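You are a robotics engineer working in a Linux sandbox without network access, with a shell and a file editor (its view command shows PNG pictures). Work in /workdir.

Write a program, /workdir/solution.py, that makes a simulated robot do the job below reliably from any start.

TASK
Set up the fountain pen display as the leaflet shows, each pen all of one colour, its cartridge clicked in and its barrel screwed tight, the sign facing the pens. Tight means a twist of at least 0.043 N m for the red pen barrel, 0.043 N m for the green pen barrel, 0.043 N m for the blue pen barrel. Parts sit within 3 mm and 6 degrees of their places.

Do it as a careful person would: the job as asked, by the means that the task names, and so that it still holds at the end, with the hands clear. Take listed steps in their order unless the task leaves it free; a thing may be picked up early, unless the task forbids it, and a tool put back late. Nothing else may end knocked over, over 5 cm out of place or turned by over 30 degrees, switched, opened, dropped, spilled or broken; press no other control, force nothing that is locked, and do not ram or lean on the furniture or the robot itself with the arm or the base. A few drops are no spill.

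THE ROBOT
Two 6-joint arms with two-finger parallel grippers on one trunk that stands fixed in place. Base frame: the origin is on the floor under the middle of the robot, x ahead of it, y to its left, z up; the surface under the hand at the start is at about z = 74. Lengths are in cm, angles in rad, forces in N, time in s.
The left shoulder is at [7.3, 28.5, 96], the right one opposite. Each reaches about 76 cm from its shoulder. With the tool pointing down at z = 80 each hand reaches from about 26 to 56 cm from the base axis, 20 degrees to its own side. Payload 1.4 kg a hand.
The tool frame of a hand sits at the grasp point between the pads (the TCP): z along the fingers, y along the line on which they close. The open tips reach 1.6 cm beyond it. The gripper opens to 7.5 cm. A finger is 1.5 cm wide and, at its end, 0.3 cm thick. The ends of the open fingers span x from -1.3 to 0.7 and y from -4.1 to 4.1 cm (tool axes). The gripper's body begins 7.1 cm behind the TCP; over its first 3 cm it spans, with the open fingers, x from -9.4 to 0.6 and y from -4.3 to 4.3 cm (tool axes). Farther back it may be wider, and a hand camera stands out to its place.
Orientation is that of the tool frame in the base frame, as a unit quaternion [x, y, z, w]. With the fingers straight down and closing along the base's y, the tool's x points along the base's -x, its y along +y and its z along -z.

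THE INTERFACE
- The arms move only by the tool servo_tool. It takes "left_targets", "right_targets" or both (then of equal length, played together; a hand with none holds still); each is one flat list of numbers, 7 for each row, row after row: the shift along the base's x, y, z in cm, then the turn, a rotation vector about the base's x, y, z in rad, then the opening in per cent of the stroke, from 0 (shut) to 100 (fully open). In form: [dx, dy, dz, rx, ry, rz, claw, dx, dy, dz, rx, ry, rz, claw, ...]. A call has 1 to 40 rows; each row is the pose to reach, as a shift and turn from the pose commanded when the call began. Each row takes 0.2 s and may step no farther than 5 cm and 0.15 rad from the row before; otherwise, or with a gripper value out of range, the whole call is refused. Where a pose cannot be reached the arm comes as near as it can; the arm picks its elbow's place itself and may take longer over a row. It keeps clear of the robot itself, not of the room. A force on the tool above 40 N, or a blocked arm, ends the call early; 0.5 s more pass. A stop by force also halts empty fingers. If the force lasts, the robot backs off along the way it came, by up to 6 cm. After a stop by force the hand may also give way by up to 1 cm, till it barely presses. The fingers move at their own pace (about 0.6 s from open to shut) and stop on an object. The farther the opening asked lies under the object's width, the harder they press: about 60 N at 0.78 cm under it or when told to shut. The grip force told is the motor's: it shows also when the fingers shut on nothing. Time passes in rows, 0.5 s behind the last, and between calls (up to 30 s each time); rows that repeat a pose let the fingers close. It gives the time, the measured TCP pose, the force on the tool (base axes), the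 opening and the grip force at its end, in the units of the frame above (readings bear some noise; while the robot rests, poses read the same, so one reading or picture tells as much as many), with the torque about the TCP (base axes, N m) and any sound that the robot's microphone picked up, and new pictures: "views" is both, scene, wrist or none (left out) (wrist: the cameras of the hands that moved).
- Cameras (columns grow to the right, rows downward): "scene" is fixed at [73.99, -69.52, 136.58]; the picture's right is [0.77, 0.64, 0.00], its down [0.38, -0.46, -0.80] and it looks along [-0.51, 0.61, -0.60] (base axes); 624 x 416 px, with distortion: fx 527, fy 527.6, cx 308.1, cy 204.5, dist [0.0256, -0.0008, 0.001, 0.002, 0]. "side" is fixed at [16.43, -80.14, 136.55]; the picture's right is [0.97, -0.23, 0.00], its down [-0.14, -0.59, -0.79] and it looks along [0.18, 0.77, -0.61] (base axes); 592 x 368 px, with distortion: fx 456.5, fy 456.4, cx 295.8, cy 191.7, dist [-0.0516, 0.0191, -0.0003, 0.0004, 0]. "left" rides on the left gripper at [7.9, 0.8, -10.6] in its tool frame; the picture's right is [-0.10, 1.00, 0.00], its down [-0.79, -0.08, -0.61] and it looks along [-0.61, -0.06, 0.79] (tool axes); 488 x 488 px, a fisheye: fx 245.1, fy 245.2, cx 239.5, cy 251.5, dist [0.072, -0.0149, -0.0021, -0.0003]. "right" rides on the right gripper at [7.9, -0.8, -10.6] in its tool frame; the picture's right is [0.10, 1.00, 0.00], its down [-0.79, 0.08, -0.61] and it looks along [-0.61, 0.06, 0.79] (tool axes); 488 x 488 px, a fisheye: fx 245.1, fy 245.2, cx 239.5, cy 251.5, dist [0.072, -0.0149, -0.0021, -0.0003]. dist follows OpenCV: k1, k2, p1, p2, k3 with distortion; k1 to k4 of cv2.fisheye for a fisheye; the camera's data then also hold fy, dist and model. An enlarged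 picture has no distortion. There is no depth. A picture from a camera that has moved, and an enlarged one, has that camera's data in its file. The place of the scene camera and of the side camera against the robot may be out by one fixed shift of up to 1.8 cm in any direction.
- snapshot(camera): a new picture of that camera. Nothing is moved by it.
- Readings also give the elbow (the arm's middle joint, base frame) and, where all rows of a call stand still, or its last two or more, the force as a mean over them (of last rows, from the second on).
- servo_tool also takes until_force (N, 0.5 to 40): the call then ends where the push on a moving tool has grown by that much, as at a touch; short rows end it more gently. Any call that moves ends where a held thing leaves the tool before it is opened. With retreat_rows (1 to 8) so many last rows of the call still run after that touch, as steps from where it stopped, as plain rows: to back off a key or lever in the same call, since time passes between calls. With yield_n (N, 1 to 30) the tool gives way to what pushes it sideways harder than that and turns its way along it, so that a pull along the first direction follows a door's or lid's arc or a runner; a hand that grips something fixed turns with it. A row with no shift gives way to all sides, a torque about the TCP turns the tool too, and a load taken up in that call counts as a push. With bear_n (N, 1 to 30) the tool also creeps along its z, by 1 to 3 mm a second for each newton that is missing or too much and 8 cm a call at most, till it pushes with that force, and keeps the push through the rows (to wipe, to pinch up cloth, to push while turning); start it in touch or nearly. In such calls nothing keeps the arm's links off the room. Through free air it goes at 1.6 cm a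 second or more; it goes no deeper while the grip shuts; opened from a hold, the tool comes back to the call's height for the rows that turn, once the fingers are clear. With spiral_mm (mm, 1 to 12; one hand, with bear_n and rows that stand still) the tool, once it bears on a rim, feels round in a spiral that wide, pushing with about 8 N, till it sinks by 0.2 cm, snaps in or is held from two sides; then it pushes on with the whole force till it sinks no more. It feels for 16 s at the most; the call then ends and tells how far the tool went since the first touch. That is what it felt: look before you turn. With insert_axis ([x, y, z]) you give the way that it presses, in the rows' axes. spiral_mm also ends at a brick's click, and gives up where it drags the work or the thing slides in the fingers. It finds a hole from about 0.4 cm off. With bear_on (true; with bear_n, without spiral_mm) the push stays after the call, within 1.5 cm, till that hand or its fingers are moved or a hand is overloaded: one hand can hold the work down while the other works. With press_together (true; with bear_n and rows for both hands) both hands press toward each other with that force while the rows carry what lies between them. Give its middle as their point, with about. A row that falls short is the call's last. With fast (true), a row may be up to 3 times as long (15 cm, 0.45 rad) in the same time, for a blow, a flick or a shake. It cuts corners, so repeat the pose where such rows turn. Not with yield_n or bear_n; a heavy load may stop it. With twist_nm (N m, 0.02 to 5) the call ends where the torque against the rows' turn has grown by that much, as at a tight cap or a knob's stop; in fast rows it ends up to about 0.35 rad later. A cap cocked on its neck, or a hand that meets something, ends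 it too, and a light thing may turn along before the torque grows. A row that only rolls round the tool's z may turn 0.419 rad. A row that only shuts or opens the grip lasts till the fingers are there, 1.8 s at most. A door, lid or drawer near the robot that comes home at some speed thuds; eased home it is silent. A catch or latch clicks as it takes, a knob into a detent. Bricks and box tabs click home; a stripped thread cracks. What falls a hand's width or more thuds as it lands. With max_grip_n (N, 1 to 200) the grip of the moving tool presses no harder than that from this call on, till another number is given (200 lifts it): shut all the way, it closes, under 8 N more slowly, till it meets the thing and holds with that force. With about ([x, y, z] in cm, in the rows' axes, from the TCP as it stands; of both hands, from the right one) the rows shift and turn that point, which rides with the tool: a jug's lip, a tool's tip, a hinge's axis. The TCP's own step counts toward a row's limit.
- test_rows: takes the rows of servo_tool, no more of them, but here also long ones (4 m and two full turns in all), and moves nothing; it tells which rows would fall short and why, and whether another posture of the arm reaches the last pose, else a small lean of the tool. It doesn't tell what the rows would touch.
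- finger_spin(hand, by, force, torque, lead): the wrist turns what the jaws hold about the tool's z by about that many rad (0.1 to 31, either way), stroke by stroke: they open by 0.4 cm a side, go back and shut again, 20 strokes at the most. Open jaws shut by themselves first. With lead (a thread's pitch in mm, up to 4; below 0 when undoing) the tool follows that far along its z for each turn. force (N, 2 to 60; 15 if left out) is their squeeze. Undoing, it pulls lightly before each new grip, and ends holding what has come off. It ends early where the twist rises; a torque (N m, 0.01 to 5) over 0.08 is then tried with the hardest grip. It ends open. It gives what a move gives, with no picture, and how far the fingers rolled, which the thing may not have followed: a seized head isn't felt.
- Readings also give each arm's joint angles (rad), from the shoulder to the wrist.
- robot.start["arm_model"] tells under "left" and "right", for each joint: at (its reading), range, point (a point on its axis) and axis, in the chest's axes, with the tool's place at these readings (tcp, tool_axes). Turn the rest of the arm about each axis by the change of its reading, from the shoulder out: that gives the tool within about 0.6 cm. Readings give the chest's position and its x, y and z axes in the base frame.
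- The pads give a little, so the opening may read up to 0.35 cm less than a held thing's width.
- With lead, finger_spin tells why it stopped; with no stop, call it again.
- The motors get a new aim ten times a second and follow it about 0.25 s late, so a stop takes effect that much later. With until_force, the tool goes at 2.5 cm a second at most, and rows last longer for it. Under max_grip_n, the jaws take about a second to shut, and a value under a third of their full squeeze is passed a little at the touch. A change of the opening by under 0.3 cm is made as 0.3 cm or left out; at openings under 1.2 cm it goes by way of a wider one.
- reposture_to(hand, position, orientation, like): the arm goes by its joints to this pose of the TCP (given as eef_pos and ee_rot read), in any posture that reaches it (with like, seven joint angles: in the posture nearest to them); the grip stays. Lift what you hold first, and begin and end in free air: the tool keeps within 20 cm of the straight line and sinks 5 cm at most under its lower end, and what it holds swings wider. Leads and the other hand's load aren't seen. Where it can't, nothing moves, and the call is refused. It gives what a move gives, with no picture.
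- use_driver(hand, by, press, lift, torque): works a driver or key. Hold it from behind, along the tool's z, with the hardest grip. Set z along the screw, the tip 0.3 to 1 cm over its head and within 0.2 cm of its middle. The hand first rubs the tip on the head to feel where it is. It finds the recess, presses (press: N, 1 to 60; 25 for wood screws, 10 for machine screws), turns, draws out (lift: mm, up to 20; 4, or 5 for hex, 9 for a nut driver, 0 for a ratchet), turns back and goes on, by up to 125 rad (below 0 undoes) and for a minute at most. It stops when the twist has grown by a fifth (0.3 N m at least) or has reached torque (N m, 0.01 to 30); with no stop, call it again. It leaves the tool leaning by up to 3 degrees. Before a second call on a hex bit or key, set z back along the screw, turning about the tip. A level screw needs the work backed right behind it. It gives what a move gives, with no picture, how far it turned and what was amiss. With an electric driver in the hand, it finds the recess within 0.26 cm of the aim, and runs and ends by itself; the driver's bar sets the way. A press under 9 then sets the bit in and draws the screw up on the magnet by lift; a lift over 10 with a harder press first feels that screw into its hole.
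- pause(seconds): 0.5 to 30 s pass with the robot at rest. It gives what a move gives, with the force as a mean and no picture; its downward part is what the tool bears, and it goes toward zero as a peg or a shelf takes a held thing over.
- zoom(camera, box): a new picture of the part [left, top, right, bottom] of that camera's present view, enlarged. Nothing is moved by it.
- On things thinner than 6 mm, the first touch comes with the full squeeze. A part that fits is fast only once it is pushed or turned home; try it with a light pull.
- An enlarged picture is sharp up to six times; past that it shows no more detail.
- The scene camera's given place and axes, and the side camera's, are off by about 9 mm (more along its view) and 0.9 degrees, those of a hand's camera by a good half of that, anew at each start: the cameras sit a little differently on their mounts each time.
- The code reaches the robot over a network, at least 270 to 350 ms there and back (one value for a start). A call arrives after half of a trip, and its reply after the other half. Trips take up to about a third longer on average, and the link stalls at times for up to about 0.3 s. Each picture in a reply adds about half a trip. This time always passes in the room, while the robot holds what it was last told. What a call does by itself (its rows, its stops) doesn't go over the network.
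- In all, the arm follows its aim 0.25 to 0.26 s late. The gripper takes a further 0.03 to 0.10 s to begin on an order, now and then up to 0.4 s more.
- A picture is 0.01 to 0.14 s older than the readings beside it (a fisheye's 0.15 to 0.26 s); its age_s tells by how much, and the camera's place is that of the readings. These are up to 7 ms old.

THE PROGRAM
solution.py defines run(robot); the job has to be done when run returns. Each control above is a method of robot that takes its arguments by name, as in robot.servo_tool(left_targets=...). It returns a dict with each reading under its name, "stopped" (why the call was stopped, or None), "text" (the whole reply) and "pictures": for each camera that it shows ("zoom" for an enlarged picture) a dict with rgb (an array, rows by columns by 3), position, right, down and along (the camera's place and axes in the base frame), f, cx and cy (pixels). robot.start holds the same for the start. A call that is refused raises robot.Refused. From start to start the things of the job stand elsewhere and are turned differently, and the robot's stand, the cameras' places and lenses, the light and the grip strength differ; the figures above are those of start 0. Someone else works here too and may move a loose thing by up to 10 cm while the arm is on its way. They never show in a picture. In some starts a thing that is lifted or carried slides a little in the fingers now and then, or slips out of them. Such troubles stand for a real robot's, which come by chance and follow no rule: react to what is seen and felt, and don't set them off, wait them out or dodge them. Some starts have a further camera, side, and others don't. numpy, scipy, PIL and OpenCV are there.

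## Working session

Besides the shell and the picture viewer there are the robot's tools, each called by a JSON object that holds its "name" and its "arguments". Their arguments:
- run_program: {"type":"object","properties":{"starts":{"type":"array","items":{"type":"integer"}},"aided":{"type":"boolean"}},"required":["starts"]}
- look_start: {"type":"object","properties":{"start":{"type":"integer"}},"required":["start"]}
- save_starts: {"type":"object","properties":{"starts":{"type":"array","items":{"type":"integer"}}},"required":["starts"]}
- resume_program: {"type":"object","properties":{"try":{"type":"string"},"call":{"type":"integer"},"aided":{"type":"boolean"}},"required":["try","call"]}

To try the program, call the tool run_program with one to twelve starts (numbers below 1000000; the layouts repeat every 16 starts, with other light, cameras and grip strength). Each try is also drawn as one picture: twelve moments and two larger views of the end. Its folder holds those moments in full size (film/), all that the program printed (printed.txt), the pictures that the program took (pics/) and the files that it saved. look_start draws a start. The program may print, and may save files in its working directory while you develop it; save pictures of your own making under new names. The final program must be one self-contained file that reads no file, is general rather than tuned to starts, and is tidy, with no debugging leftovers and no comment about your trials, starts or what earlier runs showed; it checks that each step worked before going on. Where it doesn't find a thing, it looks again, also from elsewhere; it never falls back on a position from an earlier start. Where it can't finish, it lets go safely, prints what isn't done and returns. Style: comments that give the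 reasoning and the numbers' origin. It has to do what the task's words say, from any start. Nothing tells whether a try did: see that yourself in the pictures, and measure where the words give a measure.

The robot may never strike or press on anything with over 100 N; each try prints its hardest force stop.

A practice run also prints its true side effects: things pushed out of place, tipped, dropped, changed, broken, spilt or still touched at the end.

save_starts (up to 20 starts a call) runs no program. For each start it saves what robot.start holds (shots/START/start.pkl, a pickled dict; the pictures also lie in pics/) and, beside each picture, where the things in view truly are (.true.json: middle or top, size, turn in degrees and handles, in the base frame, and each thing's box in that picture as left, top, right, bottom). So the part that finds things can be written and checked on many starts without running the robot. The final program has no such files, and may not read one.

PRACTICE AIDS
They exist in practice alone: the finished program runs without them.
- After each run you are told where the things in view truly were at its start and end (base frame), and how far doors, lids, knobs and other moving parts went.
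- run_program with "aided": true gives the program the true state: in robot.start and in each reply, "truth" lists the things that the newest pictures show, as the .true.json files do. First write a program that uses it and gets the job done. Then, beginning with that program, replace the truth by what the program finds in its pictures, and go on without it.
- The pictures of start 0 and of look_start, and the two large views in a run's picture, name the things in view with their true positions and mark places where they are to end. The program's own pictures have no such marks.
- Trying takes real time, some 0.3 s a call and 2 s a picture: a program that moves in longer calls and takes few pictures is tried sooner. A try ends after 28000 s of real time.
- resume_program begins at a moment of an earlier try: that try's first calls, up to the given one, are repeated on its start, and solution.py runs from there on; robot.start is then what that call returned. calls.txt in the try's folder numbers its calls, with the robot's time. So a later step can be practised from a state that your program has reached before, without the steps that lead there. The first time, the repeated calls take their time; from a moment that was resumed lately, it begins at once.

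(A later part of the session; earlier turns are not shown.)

```bash
cd /workdir && cat src/60_world.py; cat dev/m1.py; cat dev/hooks.py
```

```text
# ----------------------------------------------------------------------------------------------
# The world as the robot believes it to be, and looking at it.
# ----------------------------------------------------------------------------------------------


def table_hull(shades):
    """Where the table is in a view from above. It is convex: outside the hull of its colour is floor."""
    green = cv2.erode((shades == SHADES.index("table")).astype(np.uint8), np.ones((5, 5)))
    _, labels, stats, _ = cv2.connectedComponentsWithStats(green)
    if len(stats) < 2:
        return green
    large = 1 + np.flatnonzero(stats[1:, 4] > 0.08 * stats[1:, 4].max())
    hull = cv2.convexHull(cv2.findNonZero(np.isin(labels, large).astype(np.uint8)))
    return cv2.fillConvexPoly(np.zeros_like(green), hull, 1)


class FixedCamera:
    def __init__(self, robot, name, belief):
        self.name, self.lens = name, View(robot.start["pictures"][name])
        self.mount = belief.add(self.lens.told, variances(1.2, 1.2, 1.7, 0.014, 0.014, 0.014))

    def camera(self):
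        return self.mount.value

    def camera_nodes(self):
        return [self.mount]


class World:
    AREA = (14, 84, -62, 62)  # the part of the table that the arms can get at: x and y, from and to

    def __init__(self, robot):
        self.robot, self.belief = robot, Belief()
        self.arms = [Arm(robot, side, self.belief) for side in ("left", "right")]
        self.fixed = [FixedCamera(robot, name, self.belief) for name in ("scene", "side")
                      if name in robot.start["pictures"]]
        self.stand, self.leaflet = Stand("stand"), Leaflet("leaflet")
        self.nib_holder, self.barrel_holder = NibHolder("nib holder"), BarrelHolder("barrel holder")
        self.sign, self.bottle = Sign("sign"), Bottle("bottle")
        self.nibs, self.cartridges, self.barrels = ({c: kind(c) for c in COLOURS} for kind in (Nib, Cartridge, Barrel))
        self.things = [self.stand, self.nib_holder, self.barrel_holder, self.leaflet, self.sign, self.bottle,
                       *self.nibs.values(), *self.cartridges.values(), *self.barrels.values()]
        for thing in self.things:
            thing.node = self.belief.add(HERE, np.eye(6))
        self.sign.base = self.bottle.base = self.stand
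        for colour, nib in self.nibs.items():
            nib.base, nib.seat = self.stand, shift(*Stand.SOCKETS[colour], -Nib.clear)
            self.cartridges[colour].base = self.barrels[colour].base = nib
        self.table_colour = {}
        for eye in self.arms + self.fixed:
            self.prepare(eye, eye.lens)
            self.table_colour[eye] = self.sample_table(eye, eye.lens)
        top = np.max([table_hull(self.from_above(eye, eye.lens, 0, 0.5)[2]) for eye in self.fixed], axis=0)
        self.edge_map = 0.5 * cv2.distanceTransform(np.pad(top[1:-1, 1:-1], 1), cv2.DIST_L2, 3)

    def inland(self, x, y):
        """How far places lie inside the table's edge."""
        rows, columns = self.edge_map.shape
        return self.edge_map[np.clip(2 * (y - self.AREA[2]), 0, rows - 1).astype(int),
                             np.clip(2 * (x - self.AREA[0]), 0, columns - 1).astype(int)]

    def other(self, arm):
        return self.arms[1 - self.arms.index(arm)]

    def blocks(self):
        return [block for block in (self.stand, self.nib_holder, self.barrel_holder) if block.known]

    def known(self, but=()):
        return [thing for thing in self.things if thing.known and thing not in but]

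    def put(self, thing, parent, T, spread):
        """Take a thing to be at T in its parent's frame, whatever was believed before."""
        thing.parent, thing.known = parent, True
        self.belief.reset(thing.node, T, spread)

    def attach(self, thing, parent):
        """From now on a thing moves with this parent (None for the table)."""
        if parent is None:
            self.belief.restate(thing.node, thing.pose, thing.nodes())
        else:
            self.belief.restate(thing.node, lambda: inv(parent.pose()) @ thing.pose(), thing.nodes() + parent.nodes())
        thing.parent = parent

    def turn_round(self, thing):
        self.belief.restate(thing.node, lambda: thing.node.value @ thing.reversed, [thing.node])

    def sample_table(self, eye, view):
        """The table's colour in a camera: the median of what is greenish where the table must be."""
        grid = np.array([(x, y, TABLE) for x in range(30, 64, 2) for y in range(-44, 45, 2)])
        uv = view.pixels(apply(inv(eye.camera()), grid))
        rgb = view.sample(uv[view.shows(uv)])
        greenish = rgb[(rgb[:, 1] > 1.12 * rgb[:, 0]) & (rgb[:, 1] > rgb[:, 2])]
        return np.median(greenish if len(greenish) > 20 else rgb, axis=0)

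    def prepare(self, eye, view, holder=None):
        """Mark what the robot hides in a picture. The hand that holds what is looked at may well
        be behind it, and is left to cover()."""
        into = inv(eye.camera())
        view.hidden[:] = 0
        for arm in self.arms:
            hand, limbs = arm.hulls()
            doubt = math.sqrt(np.trace(self.belief.predict(
                lambda: inv(eye.camera()) @ arm.pose(), eye.camera_nodes() + arm.nodes())[1][:3, :3]))
            if arm is eye or arm is not holder:
                view.hide([apply(into, corners) for corners in hand], 0.05 + min(doubt, 1.0))
            if arm is not eye:
                view.hide([apply(into, corners) for corners in limbs], min(doubt, 1.0))

    def picture(self, eye, points=None, margin=1.0):
        """A new picture, enlarged to show these points if any are given."""
        if points is None:
            view = View(self.robot.snapshot(camera=eye.name)["pictures"][eye.name])
        else:
            P, size = apply(inv(eye.camera()), points), eye.lens.size
            uv = np.clip(eye.lens.pixels(P), 0, size)
            span = np.ptp(uv, axis=0) + 2 * margin * eye.lens.f / np.linalg.norm(P, axis=1).mean()
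            half = size * np.clip((span / size).max(), 1 / 6, 0.7) / 2
            middle = np.clip((uv.min(axis=0) + uv.max(axis=0)) / 2, half, size - half)
            box = [int(v) for v in np.r_[middle - half, middle + half]]
            view = View(self.robot.zoom(camera=eye.name, box=box)["pictures"]["zoom"])
        if eye in self.arms:
            eye.note_picture(view)
        return view

    def cover(self, thing, T):
        """A test of which points of a thing at T the other things hide."""
        boxes = [(inv(T) @ B, low, high) for other in self.known([thing]) for B, low, high in other.placed_boxes()
                 if other is not thing.parent or isinstance(thing, Part)]
        if thing.known and thing.parent in self.arms:
            boxes += [(inv(thing.node.value), hull.min(axis=0), hull.max(axis=0)) for hull in hand_hulls(thing.parent.gap)]
        return lambda points, eye: Boxes(boxes).hide(points, eye, 0.04) if boxes else np.zeros(len(points), bool)

    def expect(self, eye, thing):
        """A thing's pose in a camera's frame, and its covariance."""
        T, spread = self.belief.predict(lambda: inv(eye.camera()) @ thing.pose(), eye.camera_nodes() + thing.nodes())
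        return T, spread + Belief.FLOOR

    def learn(self, eye, thing, fit):
        self.belief.update(lambda: inv(eye.camera()) @ thing.pose(), eye.camera_nodes() + thing.nodes(), fit)

    def fit(self, eye, view, thing, widen):
        """Fit a thing where it is expected; with `widen`, also nearby in case it has shifted."""
        (T, spread), cover = self.expect(eye, thing), self.cover(thing, thing.pose())
        fit = fit_outline(view, thing.outline, T, spread, hidden=cover)
        if widen and fit.seen >= 14 and fit.agree < 0.8:
            if isinstance(thing, Rod) and not isinstance(thing.parent, Thing):
                # From afar, one end of a rod looks much like the other.
                self.turn_round(thing)
                other = fit_outline(view, thing.outline, *self.expect(eye, thing), hidden=self.cover(thing, thing.pose()))
                if other.seen >= 0.6 * fit.seen and other.agree > max(fit.agree + 0.2, 0.75):
                    return other
                self.turn_round(thing)
            before = self.belief.P.copy()
            self.belief.loosen(thing.node, thing.play(0.5))
            # Near the end of its reach, an arm can as well be a centimetre from where it is taken to be.
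            for arm in self.arms:
                if (thing in self.blocks()) if arm is eye else (thing.parent is arm and fit.agree < 0.5):
                    self.belief.loosen(arm.drift, variances(*4 * arm.DRIFT))
            spread = self.expect(eye, thing)[1]
            wider = max((fit_outline(view, thing.outline, T, spread, guess, 0.35, cover)
                         for guess in likely_poses(view, thing.outline, T, spread, cover)), key=lambda f: f.score)
            if wider.seen >= 14 and wider.agree > max(fit.agree + 0.12, 0.66):
                return wider
            self.belief.P = before
        return fit

    def observe(self, eye, view, thing, least=0.6, widen=True):
        """Learn from a picture where a thing is. True if it is seen, False if it should show and
        does not, None if too little of it could show."""
        self.prepare(eye, view, thing.parent)
        fit = self.fit(eye, view, thing, widen)
        if fit.seen < 14:
            return None
        # Past the fingers that hold it by its end, a hand's own camera misjudges a nib unit's turn.
        if (isinstance(thing, Nib) and fit.agree > 0.5 and thing.parent is not self.stand
                and not (thing.parent is eye and thing.held_by_end())):
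            cover = self.cover(thing, thing.pose())
            roll = thing.roll_in(view, fit.T, cover)
            if roll is not None:
                self.belief.loosen(thing.node, variances(0, 0, 0, 0, 0, roll / 2))
                self.learn(eye, thing, Fit(fit.T, np.eye(6)[5:] / 0.02, np.array([roll / 0.02])))
                fit = fit_outline(view, thing.outline, *self.expect(eye, thing), fit.T @ spin(2, roll), hidden=cover)
        if fit.agree < least:
            return False
        self.learn(eye, thing, fit)
        return True

    def touch(self, part, height):
        """Learn that a part rests this high over its seat."""
        def read():
            return inv(part.place()) @ part.pose()
        T = read()
        self.belief.update(read, part.nodes() + part.base.nodes(),
                           Fit(T, np.eye(6)[2:3] / 0.06, np.array([(height - T[2, 3]) / 0.06])))

    def see_fingers(self, arm, view):
        """The fingers in the hand's own picture tell how its camera is mounted."""
        def read():
            return inv(arm.mount.value)
        T, spread = self.belief.predict(read, [arm.mount])
        view.hidden[:] = 0
        edges, spread = finger_edges(arm.gap), spread + Belief.FLOOR
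        fit, unsure = fit_outline(view, lambda eye: edges, T, spread), np.trace(spread[:3, :3]) > 0.5
        # At first the camera may be two centimetres out, and a fit to one finger alone must not be believed.
        if unsure and fit.agree < 0.85:
            fit = max((fit_outline(view, lambda eye: edges, T, spread, guess, 0.5)
                       for guess in likely_poses(view, lambda eye: edges, T, spread)), key=lambda f: f.score)
        if fit.agree > 0.8 and fit.seen > 60 if unsure else fit.agree > 0.6:
            self.belief.update(read, [arm.mount], fit)

    def from_above(self, eye, view, height, grain):
        """A grid over the table at some height, and the shade that the picture shows at each point."""
        x0, x1, y0, y1 = self.AREA
        x, y = np.meshgrid(np.arange(x0, x1, grain), np.arange(y0, y1, grain))
        uv = view.pixels(apply(inv(eye.camera()), np.stack([x, y, np.full(x.shape, TABLE + height)], -1)))
        return x, y, view.shades(uv, self.table_colour[eye])

    def candidates(self, eye, view, thing, count, block=None):
        """The likeliest places and turns of a thing on the table, or on a block, from its patches."""
        self.prepare(eye, view)
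        view.hide([apply(inv(eye.camera()) @ T, box_corners(low, high)) for other in self.known([thing, block])
                   for T, low, high in other.placed_boxes()], 0.1)
        x, y, shades = self.from_above(eye, view, top_of(block) - TABLE + thing.plane, thing.grain)
        self.prepare(eye, view)
        if block is None:
            unseen = cv2.dilate(table_hull(shades), np.ones((5, 5))) == 0
        else:
            unseen = Boxes(block.placed_boxes()).distance(np.stack([x, y, np.full(x.shape, top_of(block))], -1)) > 2
        unseen |= shades == SHADES.index("unseen")
        layers = {shade: np.where(unseen, 0.7 if shade == "table" else 0.2, shades == SHADES.index(shade))
                  .astype(np.float32) for shade, _, _ in thing.patches}
        size = math.ceil(1.2 * np.abs([area for _, _, area in thing.patches]).max() / thing.grain) + 3
        u, v = np.meshgrid(*[np.arange(-size, size + 1) * thing.grain] * 2)
        best, best_yaw = np.full(x.shape, -9, np.float32), np.zeros(x.shape)
        for yaw in thing.yaws:
            a, b = u * math.cos(yaw) + v * math.sin(yaw), v * math.cos(yaw) - u * math.sin(yaw)
            kernels = dict.fromkeys(layers, 0.0)
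            for shade, weight, (a0, a1, b0, b1) in thing.patches:
                inside = (a >= a0) & (a <= a1) & (b >= b0) & (b <= b1)
                kernels[shade] = kernels[shade] + weight * inside / inside.sum()
            score = sum(cv2.filter2D(layers[shade], -1, kernel.astype(np.float32)) for shade, kernel in kernels.items())
            best_yaw[score > best] = yaw
            best = np.maximum(best, score)
        found = []
        while len(found) < count and best.max() > 0.33:
            k = np.unravel_index(best.argmax(), best.shape)
            found.append((x[k], y[k], best_yaw[k], float(best[k])))
            best[np.hypot(x - x[k], y - y[k]) < 0.45 * size * thing.grain] = -9
        return found

    def marked(self, eye, view, thing, T):
        """The share of a thing's visible marks that have their shade, when it is at T in the camera's frame."""
        if not thing.marks:
            return 1.0
        shades = view.shades(view.pixels(apply(T, [point for point, _ in thing.marks])), self.table_colour[eye])
        hits = [SHADES[k] in allowed for k, (_, allowed) in zip(shades, thing.marks) if SHADES[k] != "unseen"]
        return float(np.mean(hits)) if hits else 0.0

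    def search(self, eye, view, thing, least, block=None):
        """Look for a thing anywhere on the table, or on a block. Its best fit, or None."""
        camera = self.belief.predict(eye.camera, eye.camera_nodes())[1]
        into, places, best = inv(eye.camera()), self.candidates(eye, view, thing, 3, block), Fit(HERE)

        def resting(place, turned, aside=(0, 0)):
            return shift(*aside, top_of(block) - TABLE) @ thing.resting(*place[:2], place[2] + turned)

        def better(T, reach):
            spread = thing.doubt(T, 2.0, 0.2) + carried(into @ T, camera) + Belief.FLOOR
            fit = fit_outline(view, thing.outline, into @ T, spread, None, reach, self.cover(thing, T))
            good = fit.agree > least and fit.score > best.score and self.marked(eye, view, thing, fit.T) >= 0.5
            return fit if good else best

        # The patches place a thing only roughly, so the fit starts from several sides of that,
        # and then from where the outline already lies well.
        for k in range(7):
            aside = (k > 0) * thing.reach * np.array([math.cos(2.1 * k + k // 4), math.sin(2.1 * k + k // 4)])
            for place, turned in itertools.product(places, thing.turns):
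                if best.agree < 0.9 and (k == 0 or place[3] > 0.6 * places[0][3]):
                    best = better(resting(place, turned, aside), thing.reach)
        for place, turned in itertools.product(places[:1], thing.turns):
            if best.agree < 0.85:
                T = resting(place, turned)
                for guess in likely_poses(view, thing.outline, into @ T, thing.doubt(T, thing.reach, 0.15), self.cover(thing, T)):
                    best = better(eye.camera() @ guess, 0.35)
        if best.count and math.pi in thing.turns:
            best = better(eye.camera() @ best.T @ thing.reversed, thing.reach / 2)
        return best if best.count > 20 else None

    def surprise(self, eye, thing, fit):
        return self.belief.surprise(lambda: inv(eye.camera()) @ thing.pose(), eye.camera_nodes() + thing.nodes(), fit)

    def locate(self, eye, view, thing, block=None):
        """Search for a thing and take it to be where it is found, unless that is inside another."""
        fit = self.search(eye, view, thing, thing.sure, block)
        if fit is None:
            return False
        T, (_, low, high) = shift(z=top_of(block) - TABLE) @ thing.settled(eye.camera() @ fit.T), thing.boxes[0]
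        others = [box for other in self.known([thing]) if other.block() is not thing for box in other.placed_boxes()]
        if others and Boxes(others).distance(apply(T, np.add(low, high) / 2)) < np.subtract(high, low).min() / 2 - 1:
            return False
        self.put(thing, None, T, thing.doubt(T, 10, 0.5))
        self.learn(eye, thing, fit)
        if block is not None:
            self.attach(thing, block)
        return True
_init,_sur,_per=Job.__init__,Job.survey,Job.persist
def __init__(self,robot): _init(self,robot); DEV.job=self
def survey(self): _sur(self); report(self); save(self,'0')
def persist(self,part):
    if part in self.done: return
    _per(self,part); save(self,str(len(self.done)))
    if DEV.calls>LIMIT: raise Exception('too many calls')
Job.__init__,Job.survey,Job.persist=__init__,survey,persist
LIMIT=1700
def main(robot): _run(robot)


# ======================= development hooks (not in the final program) =======================
import os, pickle, sys, time, traceback
np.set_printoptions(precision=2, suppress=True, linewidth=200)
exec(open('/workdir/dev/draw.py').read())
class DEV: calls=0; t=0.0; depth=0; n=0; job=None; f=None; view=None; items=[]; notes=[]; pics=0; robot=None
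def log(*a):
    if DEV.f is None: DEV.f=open('log.txt','w'); os.makedirs('ov',exist_ok=True)
    print('%4d %4.0f'%(DEV.calls,DEV.t),' '*DEV.depth,*a,file=DEV.f,flush=True)
def nm(x):
    if hasattr(x,'name'): return x.name
    if isinstance(x,Grip):
        return 'grip(tilt %.0f w %.2f span %.2f c %.1f)'%(math.degrees(math.atan2(-x.T[2,0],-x.T[2,2])),x.width,x.span,x.cost)
    if isinstance(x,(list,tuple)): return '['+','.join(nm(y) for y in x)+']'
    if isinstance(x,float): return '%.2f'%x
    if isinstance(x,np.ndarray): return str(x) if x.size<8 else 'arr'
    return '' if callable(x) else str(x)
class Spy:
    def __init__(s,r): s.__dict__['r']=r
    def __getattr__(s,k):
        f=getattr(s.r,k)
        if k in('start','Refused'): return f
        def call(**kw):
            DEV.calls+=1; r=f(**kw); DEV.t=r.get('time_s',DEV.t)
            if k in('zoom','snapshot'): DEV.pics+=1
            odd=[l for l in r['text'].split('\n') if any(w in l.lower() for w in('sound','click','thud','crack','short','heard','left the'))]
            if k=='test_rows' and odd: log('TEST',r['text'][:600])
            elif r.get('stopped') or odd: log('!!',k,r.get('stopped'),' / '.join(odd)[:300])
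            return r
        return call
    def __reduce__(s): return (int,())
def traced(cls,*names):
    for n in names:
        def mk(f,n):
            def g(self,*a,**k):
                log('>',n,*[nm(x) for x in a]); DEV.depth+=1
                try: return f(self,*a,**k)
                finally: DEV.depth-=1
            return g
        if hasattr(cls,n): setattr(cls,n,mk(getattr(cls,n),n))
def flush_view():
    if DEV.view is not None:
        v,name=DEV.view
        cv2.imwrite('ov/%s.jpg'%name,draw(v,DEV.items,1.0,0.6,name+'\n'+'\n'.join(DEV.notes))[...,::-1])
    DEV.view,DEV.items,DEV.notes=None,[],[]
_pic=World.picture
def picture(self,eye,*a,**k):
    flush_view(); v=_pic(self,eye,*a,**k); v.tag='%04d_%s'%(DEV.calls,eye.name); DEV.view=(v,v.tag); return v
World.picture=picture
def note(view,th,fit,col,what):
    if DEV.view and DEV.view[0] is view and fit.seen:
        DEV.items.append((th.outline,fit.T,col)); DEV.notes.append('%s %s %.2f/%d'%(what,th.name,fit.agree,fit.seen))
_fit,_learn,_search,_obs=World.fit,World.learn,World.search,World.observe
def fit(self,eye,view,th,*a,**k):
    f=_fit(self,eye,view,th,*a,**k); f.view=view; DEV.last=f; return f
def search(self,eye,view,th,least,*a):
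    f=_search(self,eye,view,th,least,*a)
    if f is None: log('  search',eye.name,th.name,'none')
    else: f.view=view
    return f
def learn(self,eye,th,f):
    if len(f.rows)==1: log('  %s roll %.1f'%(eye.name,f.rest[0]*0.02/DEG)); return _learn(self,eye,th,f)
    rd,nd=lambda: inv(eye.camera())@th.pose(),eye.camera_nodes()+th.nodes()
    su=self.belief.surprise(rd,nd,f); T0=rd(); _learn(self,eye,th,f); T1=rd(); d=gap_between(T0,T1)
    view=getattr(f,'view',DEV.last.view if hasattr(DEV,'last') else None); f.view=view
    note(f.view,th,Fit(T1,agree=f.agree,seen=f.seen),(0,255,255),'')
    log('  %s sees %s %.2f/%d su %.1f d %s r %s'%(eye.name,th.name,f.agree,f.seen,su,10*(T1-T0)[:3,3].round(2),(d[3:]/DEG).round(1)))
    with open('fits.pkl','ab') as o: pickle.dump((getattr(f.view,'tag',None),th.name,T1,f.agree,eye.camera(),th.parent and th.parent.name),o)
def observe(self,eye,view,th,*a,**k):
    r=_obs(self,eye,view,th,*a,**k)
    if r is False: note(view,th,DEV.last,(255,0,0),'NO'); log('  %s MISSES %s %.2f/%d'%(eye.name,th.name,DEV.last.agree,DEV.last.seen))
    return r
World.fit,World.learn,World.search,World.observe=fit,learn,search,observe
_cf=Arm.can_follow
def can_follow(self,path):
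    r=_cf(self,path)
    if not r: log('PATH',self.chain.low,self.chain.high,*[self.readings(q)+self.sag for q in path[::4]])
    return r
Arm.can_follow=can_follow
_follow,_grip=Arm.follow,Arm.grip
def follow(self,path,*a,**k):
    _follow(self,path,*a,**k); T=self.pose()
    log('  %s %d rows at %s miss mm %s q %s'%(self.name,len(path),T[:3,3].round(1),(10*(T-self.chain.fk(path[-1]))[:3,3]).round(1),np.round(1e3*(self.angles()-path[-1])).astype(int)))
def grip(self,*a,**k):
    _grip(self,*a,**k); log('  %s grip %s -> gap %.2f force %.1f'%(self.name,a,self.gap,self.reply[self.name+'_grasp_force']))
Arm.follow,Arm.grip=follow,grip
for cls in (Lookout,Hands,globals().get('Job')):
    if cls: traced(cls,*[n for n,f in vars(cls).items() if callable(f) and n[0]!='_' and n not in
        ('look','nearest_arms','park','travel','furnish','set_out','insist_on','spot','way','stages','parked','try_to','work','vote','seen_anyhow','check_hold','sight') and not isinstance(f,staticmethod)])
for _n in('stir','scrub'):
    def _mk(f,n):
        def g(*a): log('>',n); return f(*a)
        return staticmethod(g)
    setattr(Hands,_n,_mk(getattr(Hands,_n),_n))
def after(cls,n,f):
    g=getattr(cls,n)
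    def h(self,*a,**k):
        try: r=g(self,*a,**k)
        except Exception: f(self,'exc',*a); raise
        f(self,r,*a); return r
    setattr(cls,n,h)
after(Hands,'probe',lambda s,r,arm,rod: log('height %.2f'%(rod.offset()[2]-rod.entry),rod.offset()))
after(Job,'try_to',lambda s,r,*a: r is not None and log('TROUBLE',r))
after(Arm,'take_stock',lambda s,r: log('STOCK',s.name))
_put=World.put
def put(self,th,par,T,sp):
    if sys._getframe(1).f_code.co_name=='inspect' and sp[2,2]<0.01:
        o=th.offset(); log('OFF',th.name,'aside %.2f height %.2f + %.2f lean %.1f'%(norm(o[:2]),o[2],th.base.offset()[2] if isinstance(th.base,Nib) else 0,lean_of(inv(th.place())@th.pose())/DEG))
    _put(self,th,par,T,sp)
World.put=put
def insp(s,r,arm,th,*a):
    if isinstance(r,str):
        o=th.offset(); log('OFF BAD',th.name,'aside %.2f height %.2f + %.2f lean %.1f'%(norm(o[:2]),o[2],th.base.offset()[2] if isinstance(th.base,Nib) else 0,lean_of(inv(th.place())@th.pose())/DEG))
    if isinstance(th,Barrel) and a: log('TW %.2f'%th.turns_made)
after(Job,'inspect',insp)
def report(job):
    w=job.world
    for th in w.known():
        T=th.pose(); log('  =',th.name,apply(T,(0,0,getattr(th,'length',0)/2)).round(2),'yaw %.1f'%(yaw_of(T)/DEG if not(isinstance(th,Rod) and th.lies()) else math.atan2(-T[1,2],-T[0,2])/DEG-90),'lean %.1f'%(lean_of(T)/DEG),th.parent and th.parent.name)
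    for a in w.arms: log('  =',a.name,'offsets',a.offset.value/DEG,'sd',np.sqrt(np.diag(w.belief.P)[a.offset.at])/DEG,'foot',a.foot.value*(1,1,1,1e3,1e3,1e3),'cap %.3f'%(0.13*np.exp(a.cap.value[2])),'sd %.2f'%w.belief.P[a.cap.at,a.cap.at][2,2]**.5)
def save(job,name):
    for e in job.world.arms+job.world.fixed: e.lens._blurred={}
    for a in job.world.arms: a.reply={k:v for k,v in a.reply.items() if k!='pictures'}
    pickle.dump((job,DEV.calls),open('cp_%s.pkl'%name,'wb')); log('CHECKPOINT',name,DEV.calls)
def load(path,robot):
    job,DEV.calls=pickle.load(open(path,'rb')); job.world.robot=robot
    for a in job.world.arms: a.robot=robot
    return job
class _M: pass
_m=_M(); _m.__dict__=globals(); sys.modules['sol']=_m
for _c in list(globals().values()):
    if isinstance(_c,type) and _c.__module__==Thing.__module__ and _c is not Thing: _c.__module__='sol'
Thing.__module__='sol'
_run=run
def run(robot):
    t0=time.process_time()
    try: main(Spy(robot))
    except Exception as e:
        log(traceback.format_exc()); print('EXC',repr(e)[:200])
    flush_view()
    if DEV.job: report(DEV.job)
    print('calls',DEV.calls,'pics',DEV.pics,'t %.0f'%DEV.t,'cpu %.0f'%(time.process_time()-t0))
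```

```bash
cd /workdir && cat src/50_arm.py
```

```text
# ----------------------------------------------------------------------------------------------
# An arm: moving it exactly in spite of soft joints, and knowing where its hand truly is.
# ----------------------------------------------------------------------------------------------


class Trouble(Exception):
    """A step did not go as planned; the job looks again and tries anew."""


class OutOfReach(Trouble):
    """Trying anew is of no use till something else has been moved."""


class Arm:
    # Measured on the joints: stiffness (N m / rad), the lag by sliding friction, and the play
    # between motor and link (rad).
    STIFFNESS = np.array([80, 80, 80, 10, 10, 10.0])
    FRICTION = np.array([4, 8, 5, 5, 6, 5]) * 1e-3
    PLAY = np.array([3, 0.5, 2.5, 2.5, 2, 0.5]) * 1e-3
    # What the readings miss beyond a fixed offset drifts with the posture, by about this much.
    DRIFT = np.array([2, 3, 3, 4, 3, 3]) * 1e-3
    # Measured with the cameras: the joints read up to 8 degrees off. The readings make up for most
    # of that as if the arm's foot stood up to 2 cm aside, but by no more than 0.13 rad in any joint.
    ERRORS = (variances(*np.array([2, 2, 2, 3.5, 2.5, 4]) * DEG), variances(1.1, 0.7, 0.6, 0.01, 0.016, 0.012),
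              0.15 ** 2 + variances(*[0.05] * 6))

    def __init__(self, robot, side, belief):
        self.robot, self.name, self.belief = robot, side, belief
        self.chain = Chain(robot.start, side)
        self.lens = View(robot.start["pictures"][side])
        self.q = (np.array(robot.start["arm_model"][side]["at"])[Chain.JOINTS] - self.chain.zero) * self.chain.sign
        self.told_mount = inv(self.chain.fk(self.q)) @ self.lens.told
        self.offset, self.foot, self.cap = (belief.add(np.zeros(6), spread) for spread in self.ERRORS)
        self.drift = belief.add(np.zeros(6), variances(*self.DRIFT))
        self.mount = belief.add(self.told_mount, variances(0.45, 0.45, 0.9, 0.007, 0.007, 0.007))
        self.aim, self.sag, self.heading, self.slack = self.q.copy(), np.zeros(6), np.zeros(6), np.zeros(6)
        self.gap = self.opening = STROKE
        self.held, self.reply = None, robot.start

    # Where it is.

    def error(self, q):
        """How far the links stand off the readings q."""
        fixed = self.offset.value
        back = self.chain.carry(q + fixed, self.foot.value - np.r_[np.zeros(5), fixed[0]])
        excess = np.abs(back / (0.13 * np.exp(self.cap.value))).max(axis=-1, keepdims=True)
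        return fixed + self.drift.value + back / np.maximum(excess, 1)

    def unsettle(self, share):
        """Doubt what has been learnt about the joints again, by a share of the first doubt."""
        for node, spread in zip((self.offset, self.foot, self.cap), self.ERRORS):
            self.belief.loosen(node, share ** 2 * spread)

    def readings(self, angles, rounds=8):
        """What the motors read when the links stand at these angles."""
        q = angles - self.offset.value
        for _ in range(rounds):
            q = angles - self.error(q)
        return q

    def angles(self):
        return self.q + self.slack + self.error(self.q)

    def pose(self):
        return self.chain.fk(self.angles())

    def camera(self):
        return self.pose() @ self.mount.value

    def nodes(self):
        return [self.offset, self.foot, self.cap, self.drift]

    def camera_nodes(self):
        return self.nodes() + [self.mount]

    def solve(self, T):
        """The links' true angles for tool poses, and the room left to their and the motors' limits."""
        angles = self.chain.ik(T)
        return angles, np.minimum(self.chain.room(angles) + 0.03, self.chain.room(self.readings(angles, 2)))

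    def balls(self, angles, gap, load=None):
        """The centres and radii of the balls that fill the hand with its load, then the limbs."""
        frames = self.chain.frames(angles)
        groups = [(frames[6], hand_balls(gap) if load is None else np.vstack([load, hand_balls(gap)]))]
        groups += [(frames[k], np.array(LIMBS[k])) for k in (3, 2, 1)]
        return (np.concatenate([apply(T, b[:, :3]) for T, b in groups], axis=-2),
                np.concatenate([b[:, 3] for _, b in groups]))

    def hulls(self):
        centres, radii = self.balls(self.angles(), self.gap)
        cube = box_corners((-0.8,) * 3, (0.8,) * 3)
        count = 5 + sum(map(len, LIMBS.values()))
        return ([apply(self.pose(), corners) for corners in hand_hulls(self.gap)],
                [c + r * cube for c, r in zip(centres[-count:], radii[-count:])])

    def read(self, reply):
        """The joint readings are noisy but the tool's place is not, so that place corrects them."""
        q = (np.array(reply[self.name + "_joint angles"])[Chain.JOINTS] - self.chain.zero) * self.chain.sign
        place = self.chain.fk(q)[:3, 3]
        J = self.chain.jacobian(q, place)[:3]
        self.q = q + J.T @ np.linalg.solve(J @ J.T + 25 * np.eye(3), reply[self.name + "_eef_pos"] - place)
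        self.gap, self.reply = reply[self.name + "_finger_gap"], reply

    def note_picture(self, view):
        self.q = self.chain.ik(view.told @ inv(self.told_mount))

    # Moving it.

    def rows(self, aims):
        start, rows, turn = self.chain.fk(self.aim), [], np.zeros(3)
        for T in self.chain.fk(aims):
            # Past half a turn the rotation vector has to go on growing, not flip over.
            short = rotvec(T[:3, :3] @ start[:3, :3].T)
            turn = short if norm(short - turn) < 3 else short - 2 * math.pi * unit(short)
            rows += [*(T[:3, 3] - start[:3, 3]), *turn, 100 * self.opening / STROKE]
        return {self.name + "_targets": [float(v) for v in rows]}

    def send(self, aims, **options):
        """Play the motors' aims, one a row. Any stop but an asked-for one on twist is a trouble."""
        for first in range(0, len(aims), 40):
            chunk, before = np.array(aims[first:first + 40]), self.q
            self.read(self.robot.servo_tool(**self.rows(chunk), **options))
            self.aim, stopped, text = chunk[-1], self.reply["stopped"], self.reply["text"]
            self.age(np.abs(self.q - before).max())
            if isinstance(self.held, Cartridge) and re.search(r"heard:.*(snap|click)", text):
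                self.held.clicked = True
            if stopped:
                self.take_stock()
                if "twist_nm" in options and "torque" in stopped:
                    return
                raise Trouble(f"the {self.name} arm did not get there: {stopped}")
            # Stretched out, the arm falls a few degrees short even of where it stands, which does no harm.
            short = re.search(r"short by ([\d.]+) cm and ([\d.]+) rad", text)
            if short and (float(short[1]) > 0.5 or float(short[2]) > 0.12):
                raise Trouble(f"the {self.name} arm has no room")

    def take_stock(self):
        """Count the rows from where the arm stands, as the robot does after a stop."""
        self.aim, self.sag = self.q, np.zeros(6)

    def age(self, moved):
        keep = math.exp(-moved / 0.8 - (0.02 if moved > 0.003 else 0.001))
        self.drift.value = self.drift.value * keep
        self.belief.loosen(self.drift, variances(*self.DRIFT) * (1 - keep ** 2), keep)
        self.belief.loosen(self.cap, variances(*[0.03] * 6) * (1 - keep ** 2))
        if self.held is not None:
            self.belief.loosen(self.held.node, variances(0.005, 0.002, 0.005, 0.0005, 0.001, 0.0005))

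    def follow(self, path, push=0.0, free=True, **options):
        """Take the links along a path of true angles, one point a row.

        Each motor is aimed ahead by its friction and play. `push` is a further aim (for each row
        or for all) that makes the hand press. Only a free move tells how the arm sags.
        """
        last, aims = self.angles(), []
        push = np.broadcast_to(push, (len(path), 6))
        for angles, extra in zip(path, push):
            step = angles - last
            self.heading = np.where(np.abs(step) > 4e-4, np.sign(step), self.heading)
            self.slack = np.where(np.abs(step) > 4e-4, -self.heading * self.PLAY, self.slack)
            aims.append(self.readings(angles - self.slack) + self.heading * self.FRICTION + self.sag + extra)
            last = angles
        travelled = np.abs(np.diff(np.vstack([self.angles(), path]), axis=0)).sum(axis=0)
        self.send(self.spaced(aims), **options)
        if free:
            self.sag += np.where(travelled > 0.012, 0.7 * np.clip(last - self.angles(), -0.025, 0.025), 0)

    def spaced(self, aims):
        """Put in rows wherever a step would pass the servo's limit of 5 cm and 0.15 rad."""
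        out = [self.aim]
        for aim in aims:
            step, last = np.abs(gap_between(self.chain.fk(out[-1]), self.chain.fk(aim))), out[-1]
            n = 1 + int(max(norm(step[:3]) / 4.2, norm(step[3:]) / 0.125))
            out += [last + (aim - last) * k / n for k in range(1, n + 1)]
        return out[1:]

    def sweep(self, a, b):
        """A path by the joints that starts and ends gently, so that the servo cuts no corner."""
        length = np.linalg.norm(np.diff(self.chain.fk(np.linspace(a, b, 8))[:, :3, 3], axis=0), axis=1).sum()
        n = 2 + int(max(length / 2.8, np.abs(b - a).max() / 0.1))
        part = np.arange(1, n + 1) / n
        return a + np.outer(0.5 * part + 0.25 * (1 - np.cos(math.pi * part)), b - a)

    def line(self, goal, start=None, step=0.6):
        """A straight path of the tool, `step` cm a row."""
        start = self.pose() if start is None else start
        way = gap_between(start, goal)
        n = 1 + int(max(norm(way[:3]), 12 * norm(way[3:])) / step)
        path, room = self.solve(np.array([nudge(start, way * k / n) for k in range(1, n + 1)]))
        if room.min() < -0.05:
            raise Trouble(f"the {self.name} arm cannot reach along its way")
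        return path

    def move(self, goal, step=0.6, free=True):
        self.follow(self.line(goal, step=step), free=free)

    def come_down(self, goal, back, free=True):
        """Arrive at a pose from `back` (a shift) before it, with every joint sliding as it stops.

        A joint that has stuck jumps by some millimetres at the hand when it breaks loose, but
        one that slides stops within half a millimetre of where it did before. So a joint that
        would hardly move on the way in is first drawn back a little.
        """
        start = shift(*back) @ goal
        path = self.line(goal, start, 0.4)
        first = self.solve(start)[0]
        way = path[-1] - first
        swerve = np.where(way < -0.003, 1, -1) * np.maximum(0.014 - np.abs(way), 0)
        fade = np.clip(1 - np.arange(1, len(path) + 1) / max(1, len(path) - 1), 0, 1)
        lead = self.line(start, step=0.9)
        lead[-1] += swerve
        self.follow(np.vstack([lead, lead[-1:], path + np.outer(fade, swerve)]), free=free)

    def bend_for(self, force, point, angles=None):
        """The further aim with which the springy joints press with a force at a point."""
        J = self.chain.jacobian(self.angles() if angles is None else angles, point)
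        return J[:3].T @ force / 100 / self.STIFFNESS

    def press(self, forces, point):
        """Stay where the hand is and push down at a point, with one force for each row."""
        self.follow(np.tile(self.angles(), (len(forces), 1)), np.outer(forces, self.bend_for(-EZ, point)), False)

    def push_along(self, poses, forces, point, **options):
        """Go through tool poses, one a row, pressing at a point with a force for each."""
        path, room = self.solve(poses)
        if room.min() < -0.05:
            raise Trouble(f"the {self.name} arm cannot reach along its way")
        forces = np.broadcast_to(forces, (len(path), 3))
        self.follow(path, [self.bend_for(force, point, angles) for force, angles in zip(forces, path)], False, **options)

    def grip(self, opening, force=200):
        self.opening = float(np.clip(opening, 0, STROKE))
        self.send([self.aim] * (2 if opening > 0 else 4), max_grip_n=force)

    def can_follow(self, path):
        """Whether the robot's own guard lets the arm along a path."""
        aims = self.readings(path[::-1][::1 + len(path) // 40][::-1]) + self.sag
        return "fall short" not in self.robot.test_rows(**self.rows(aims))["text"]
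```

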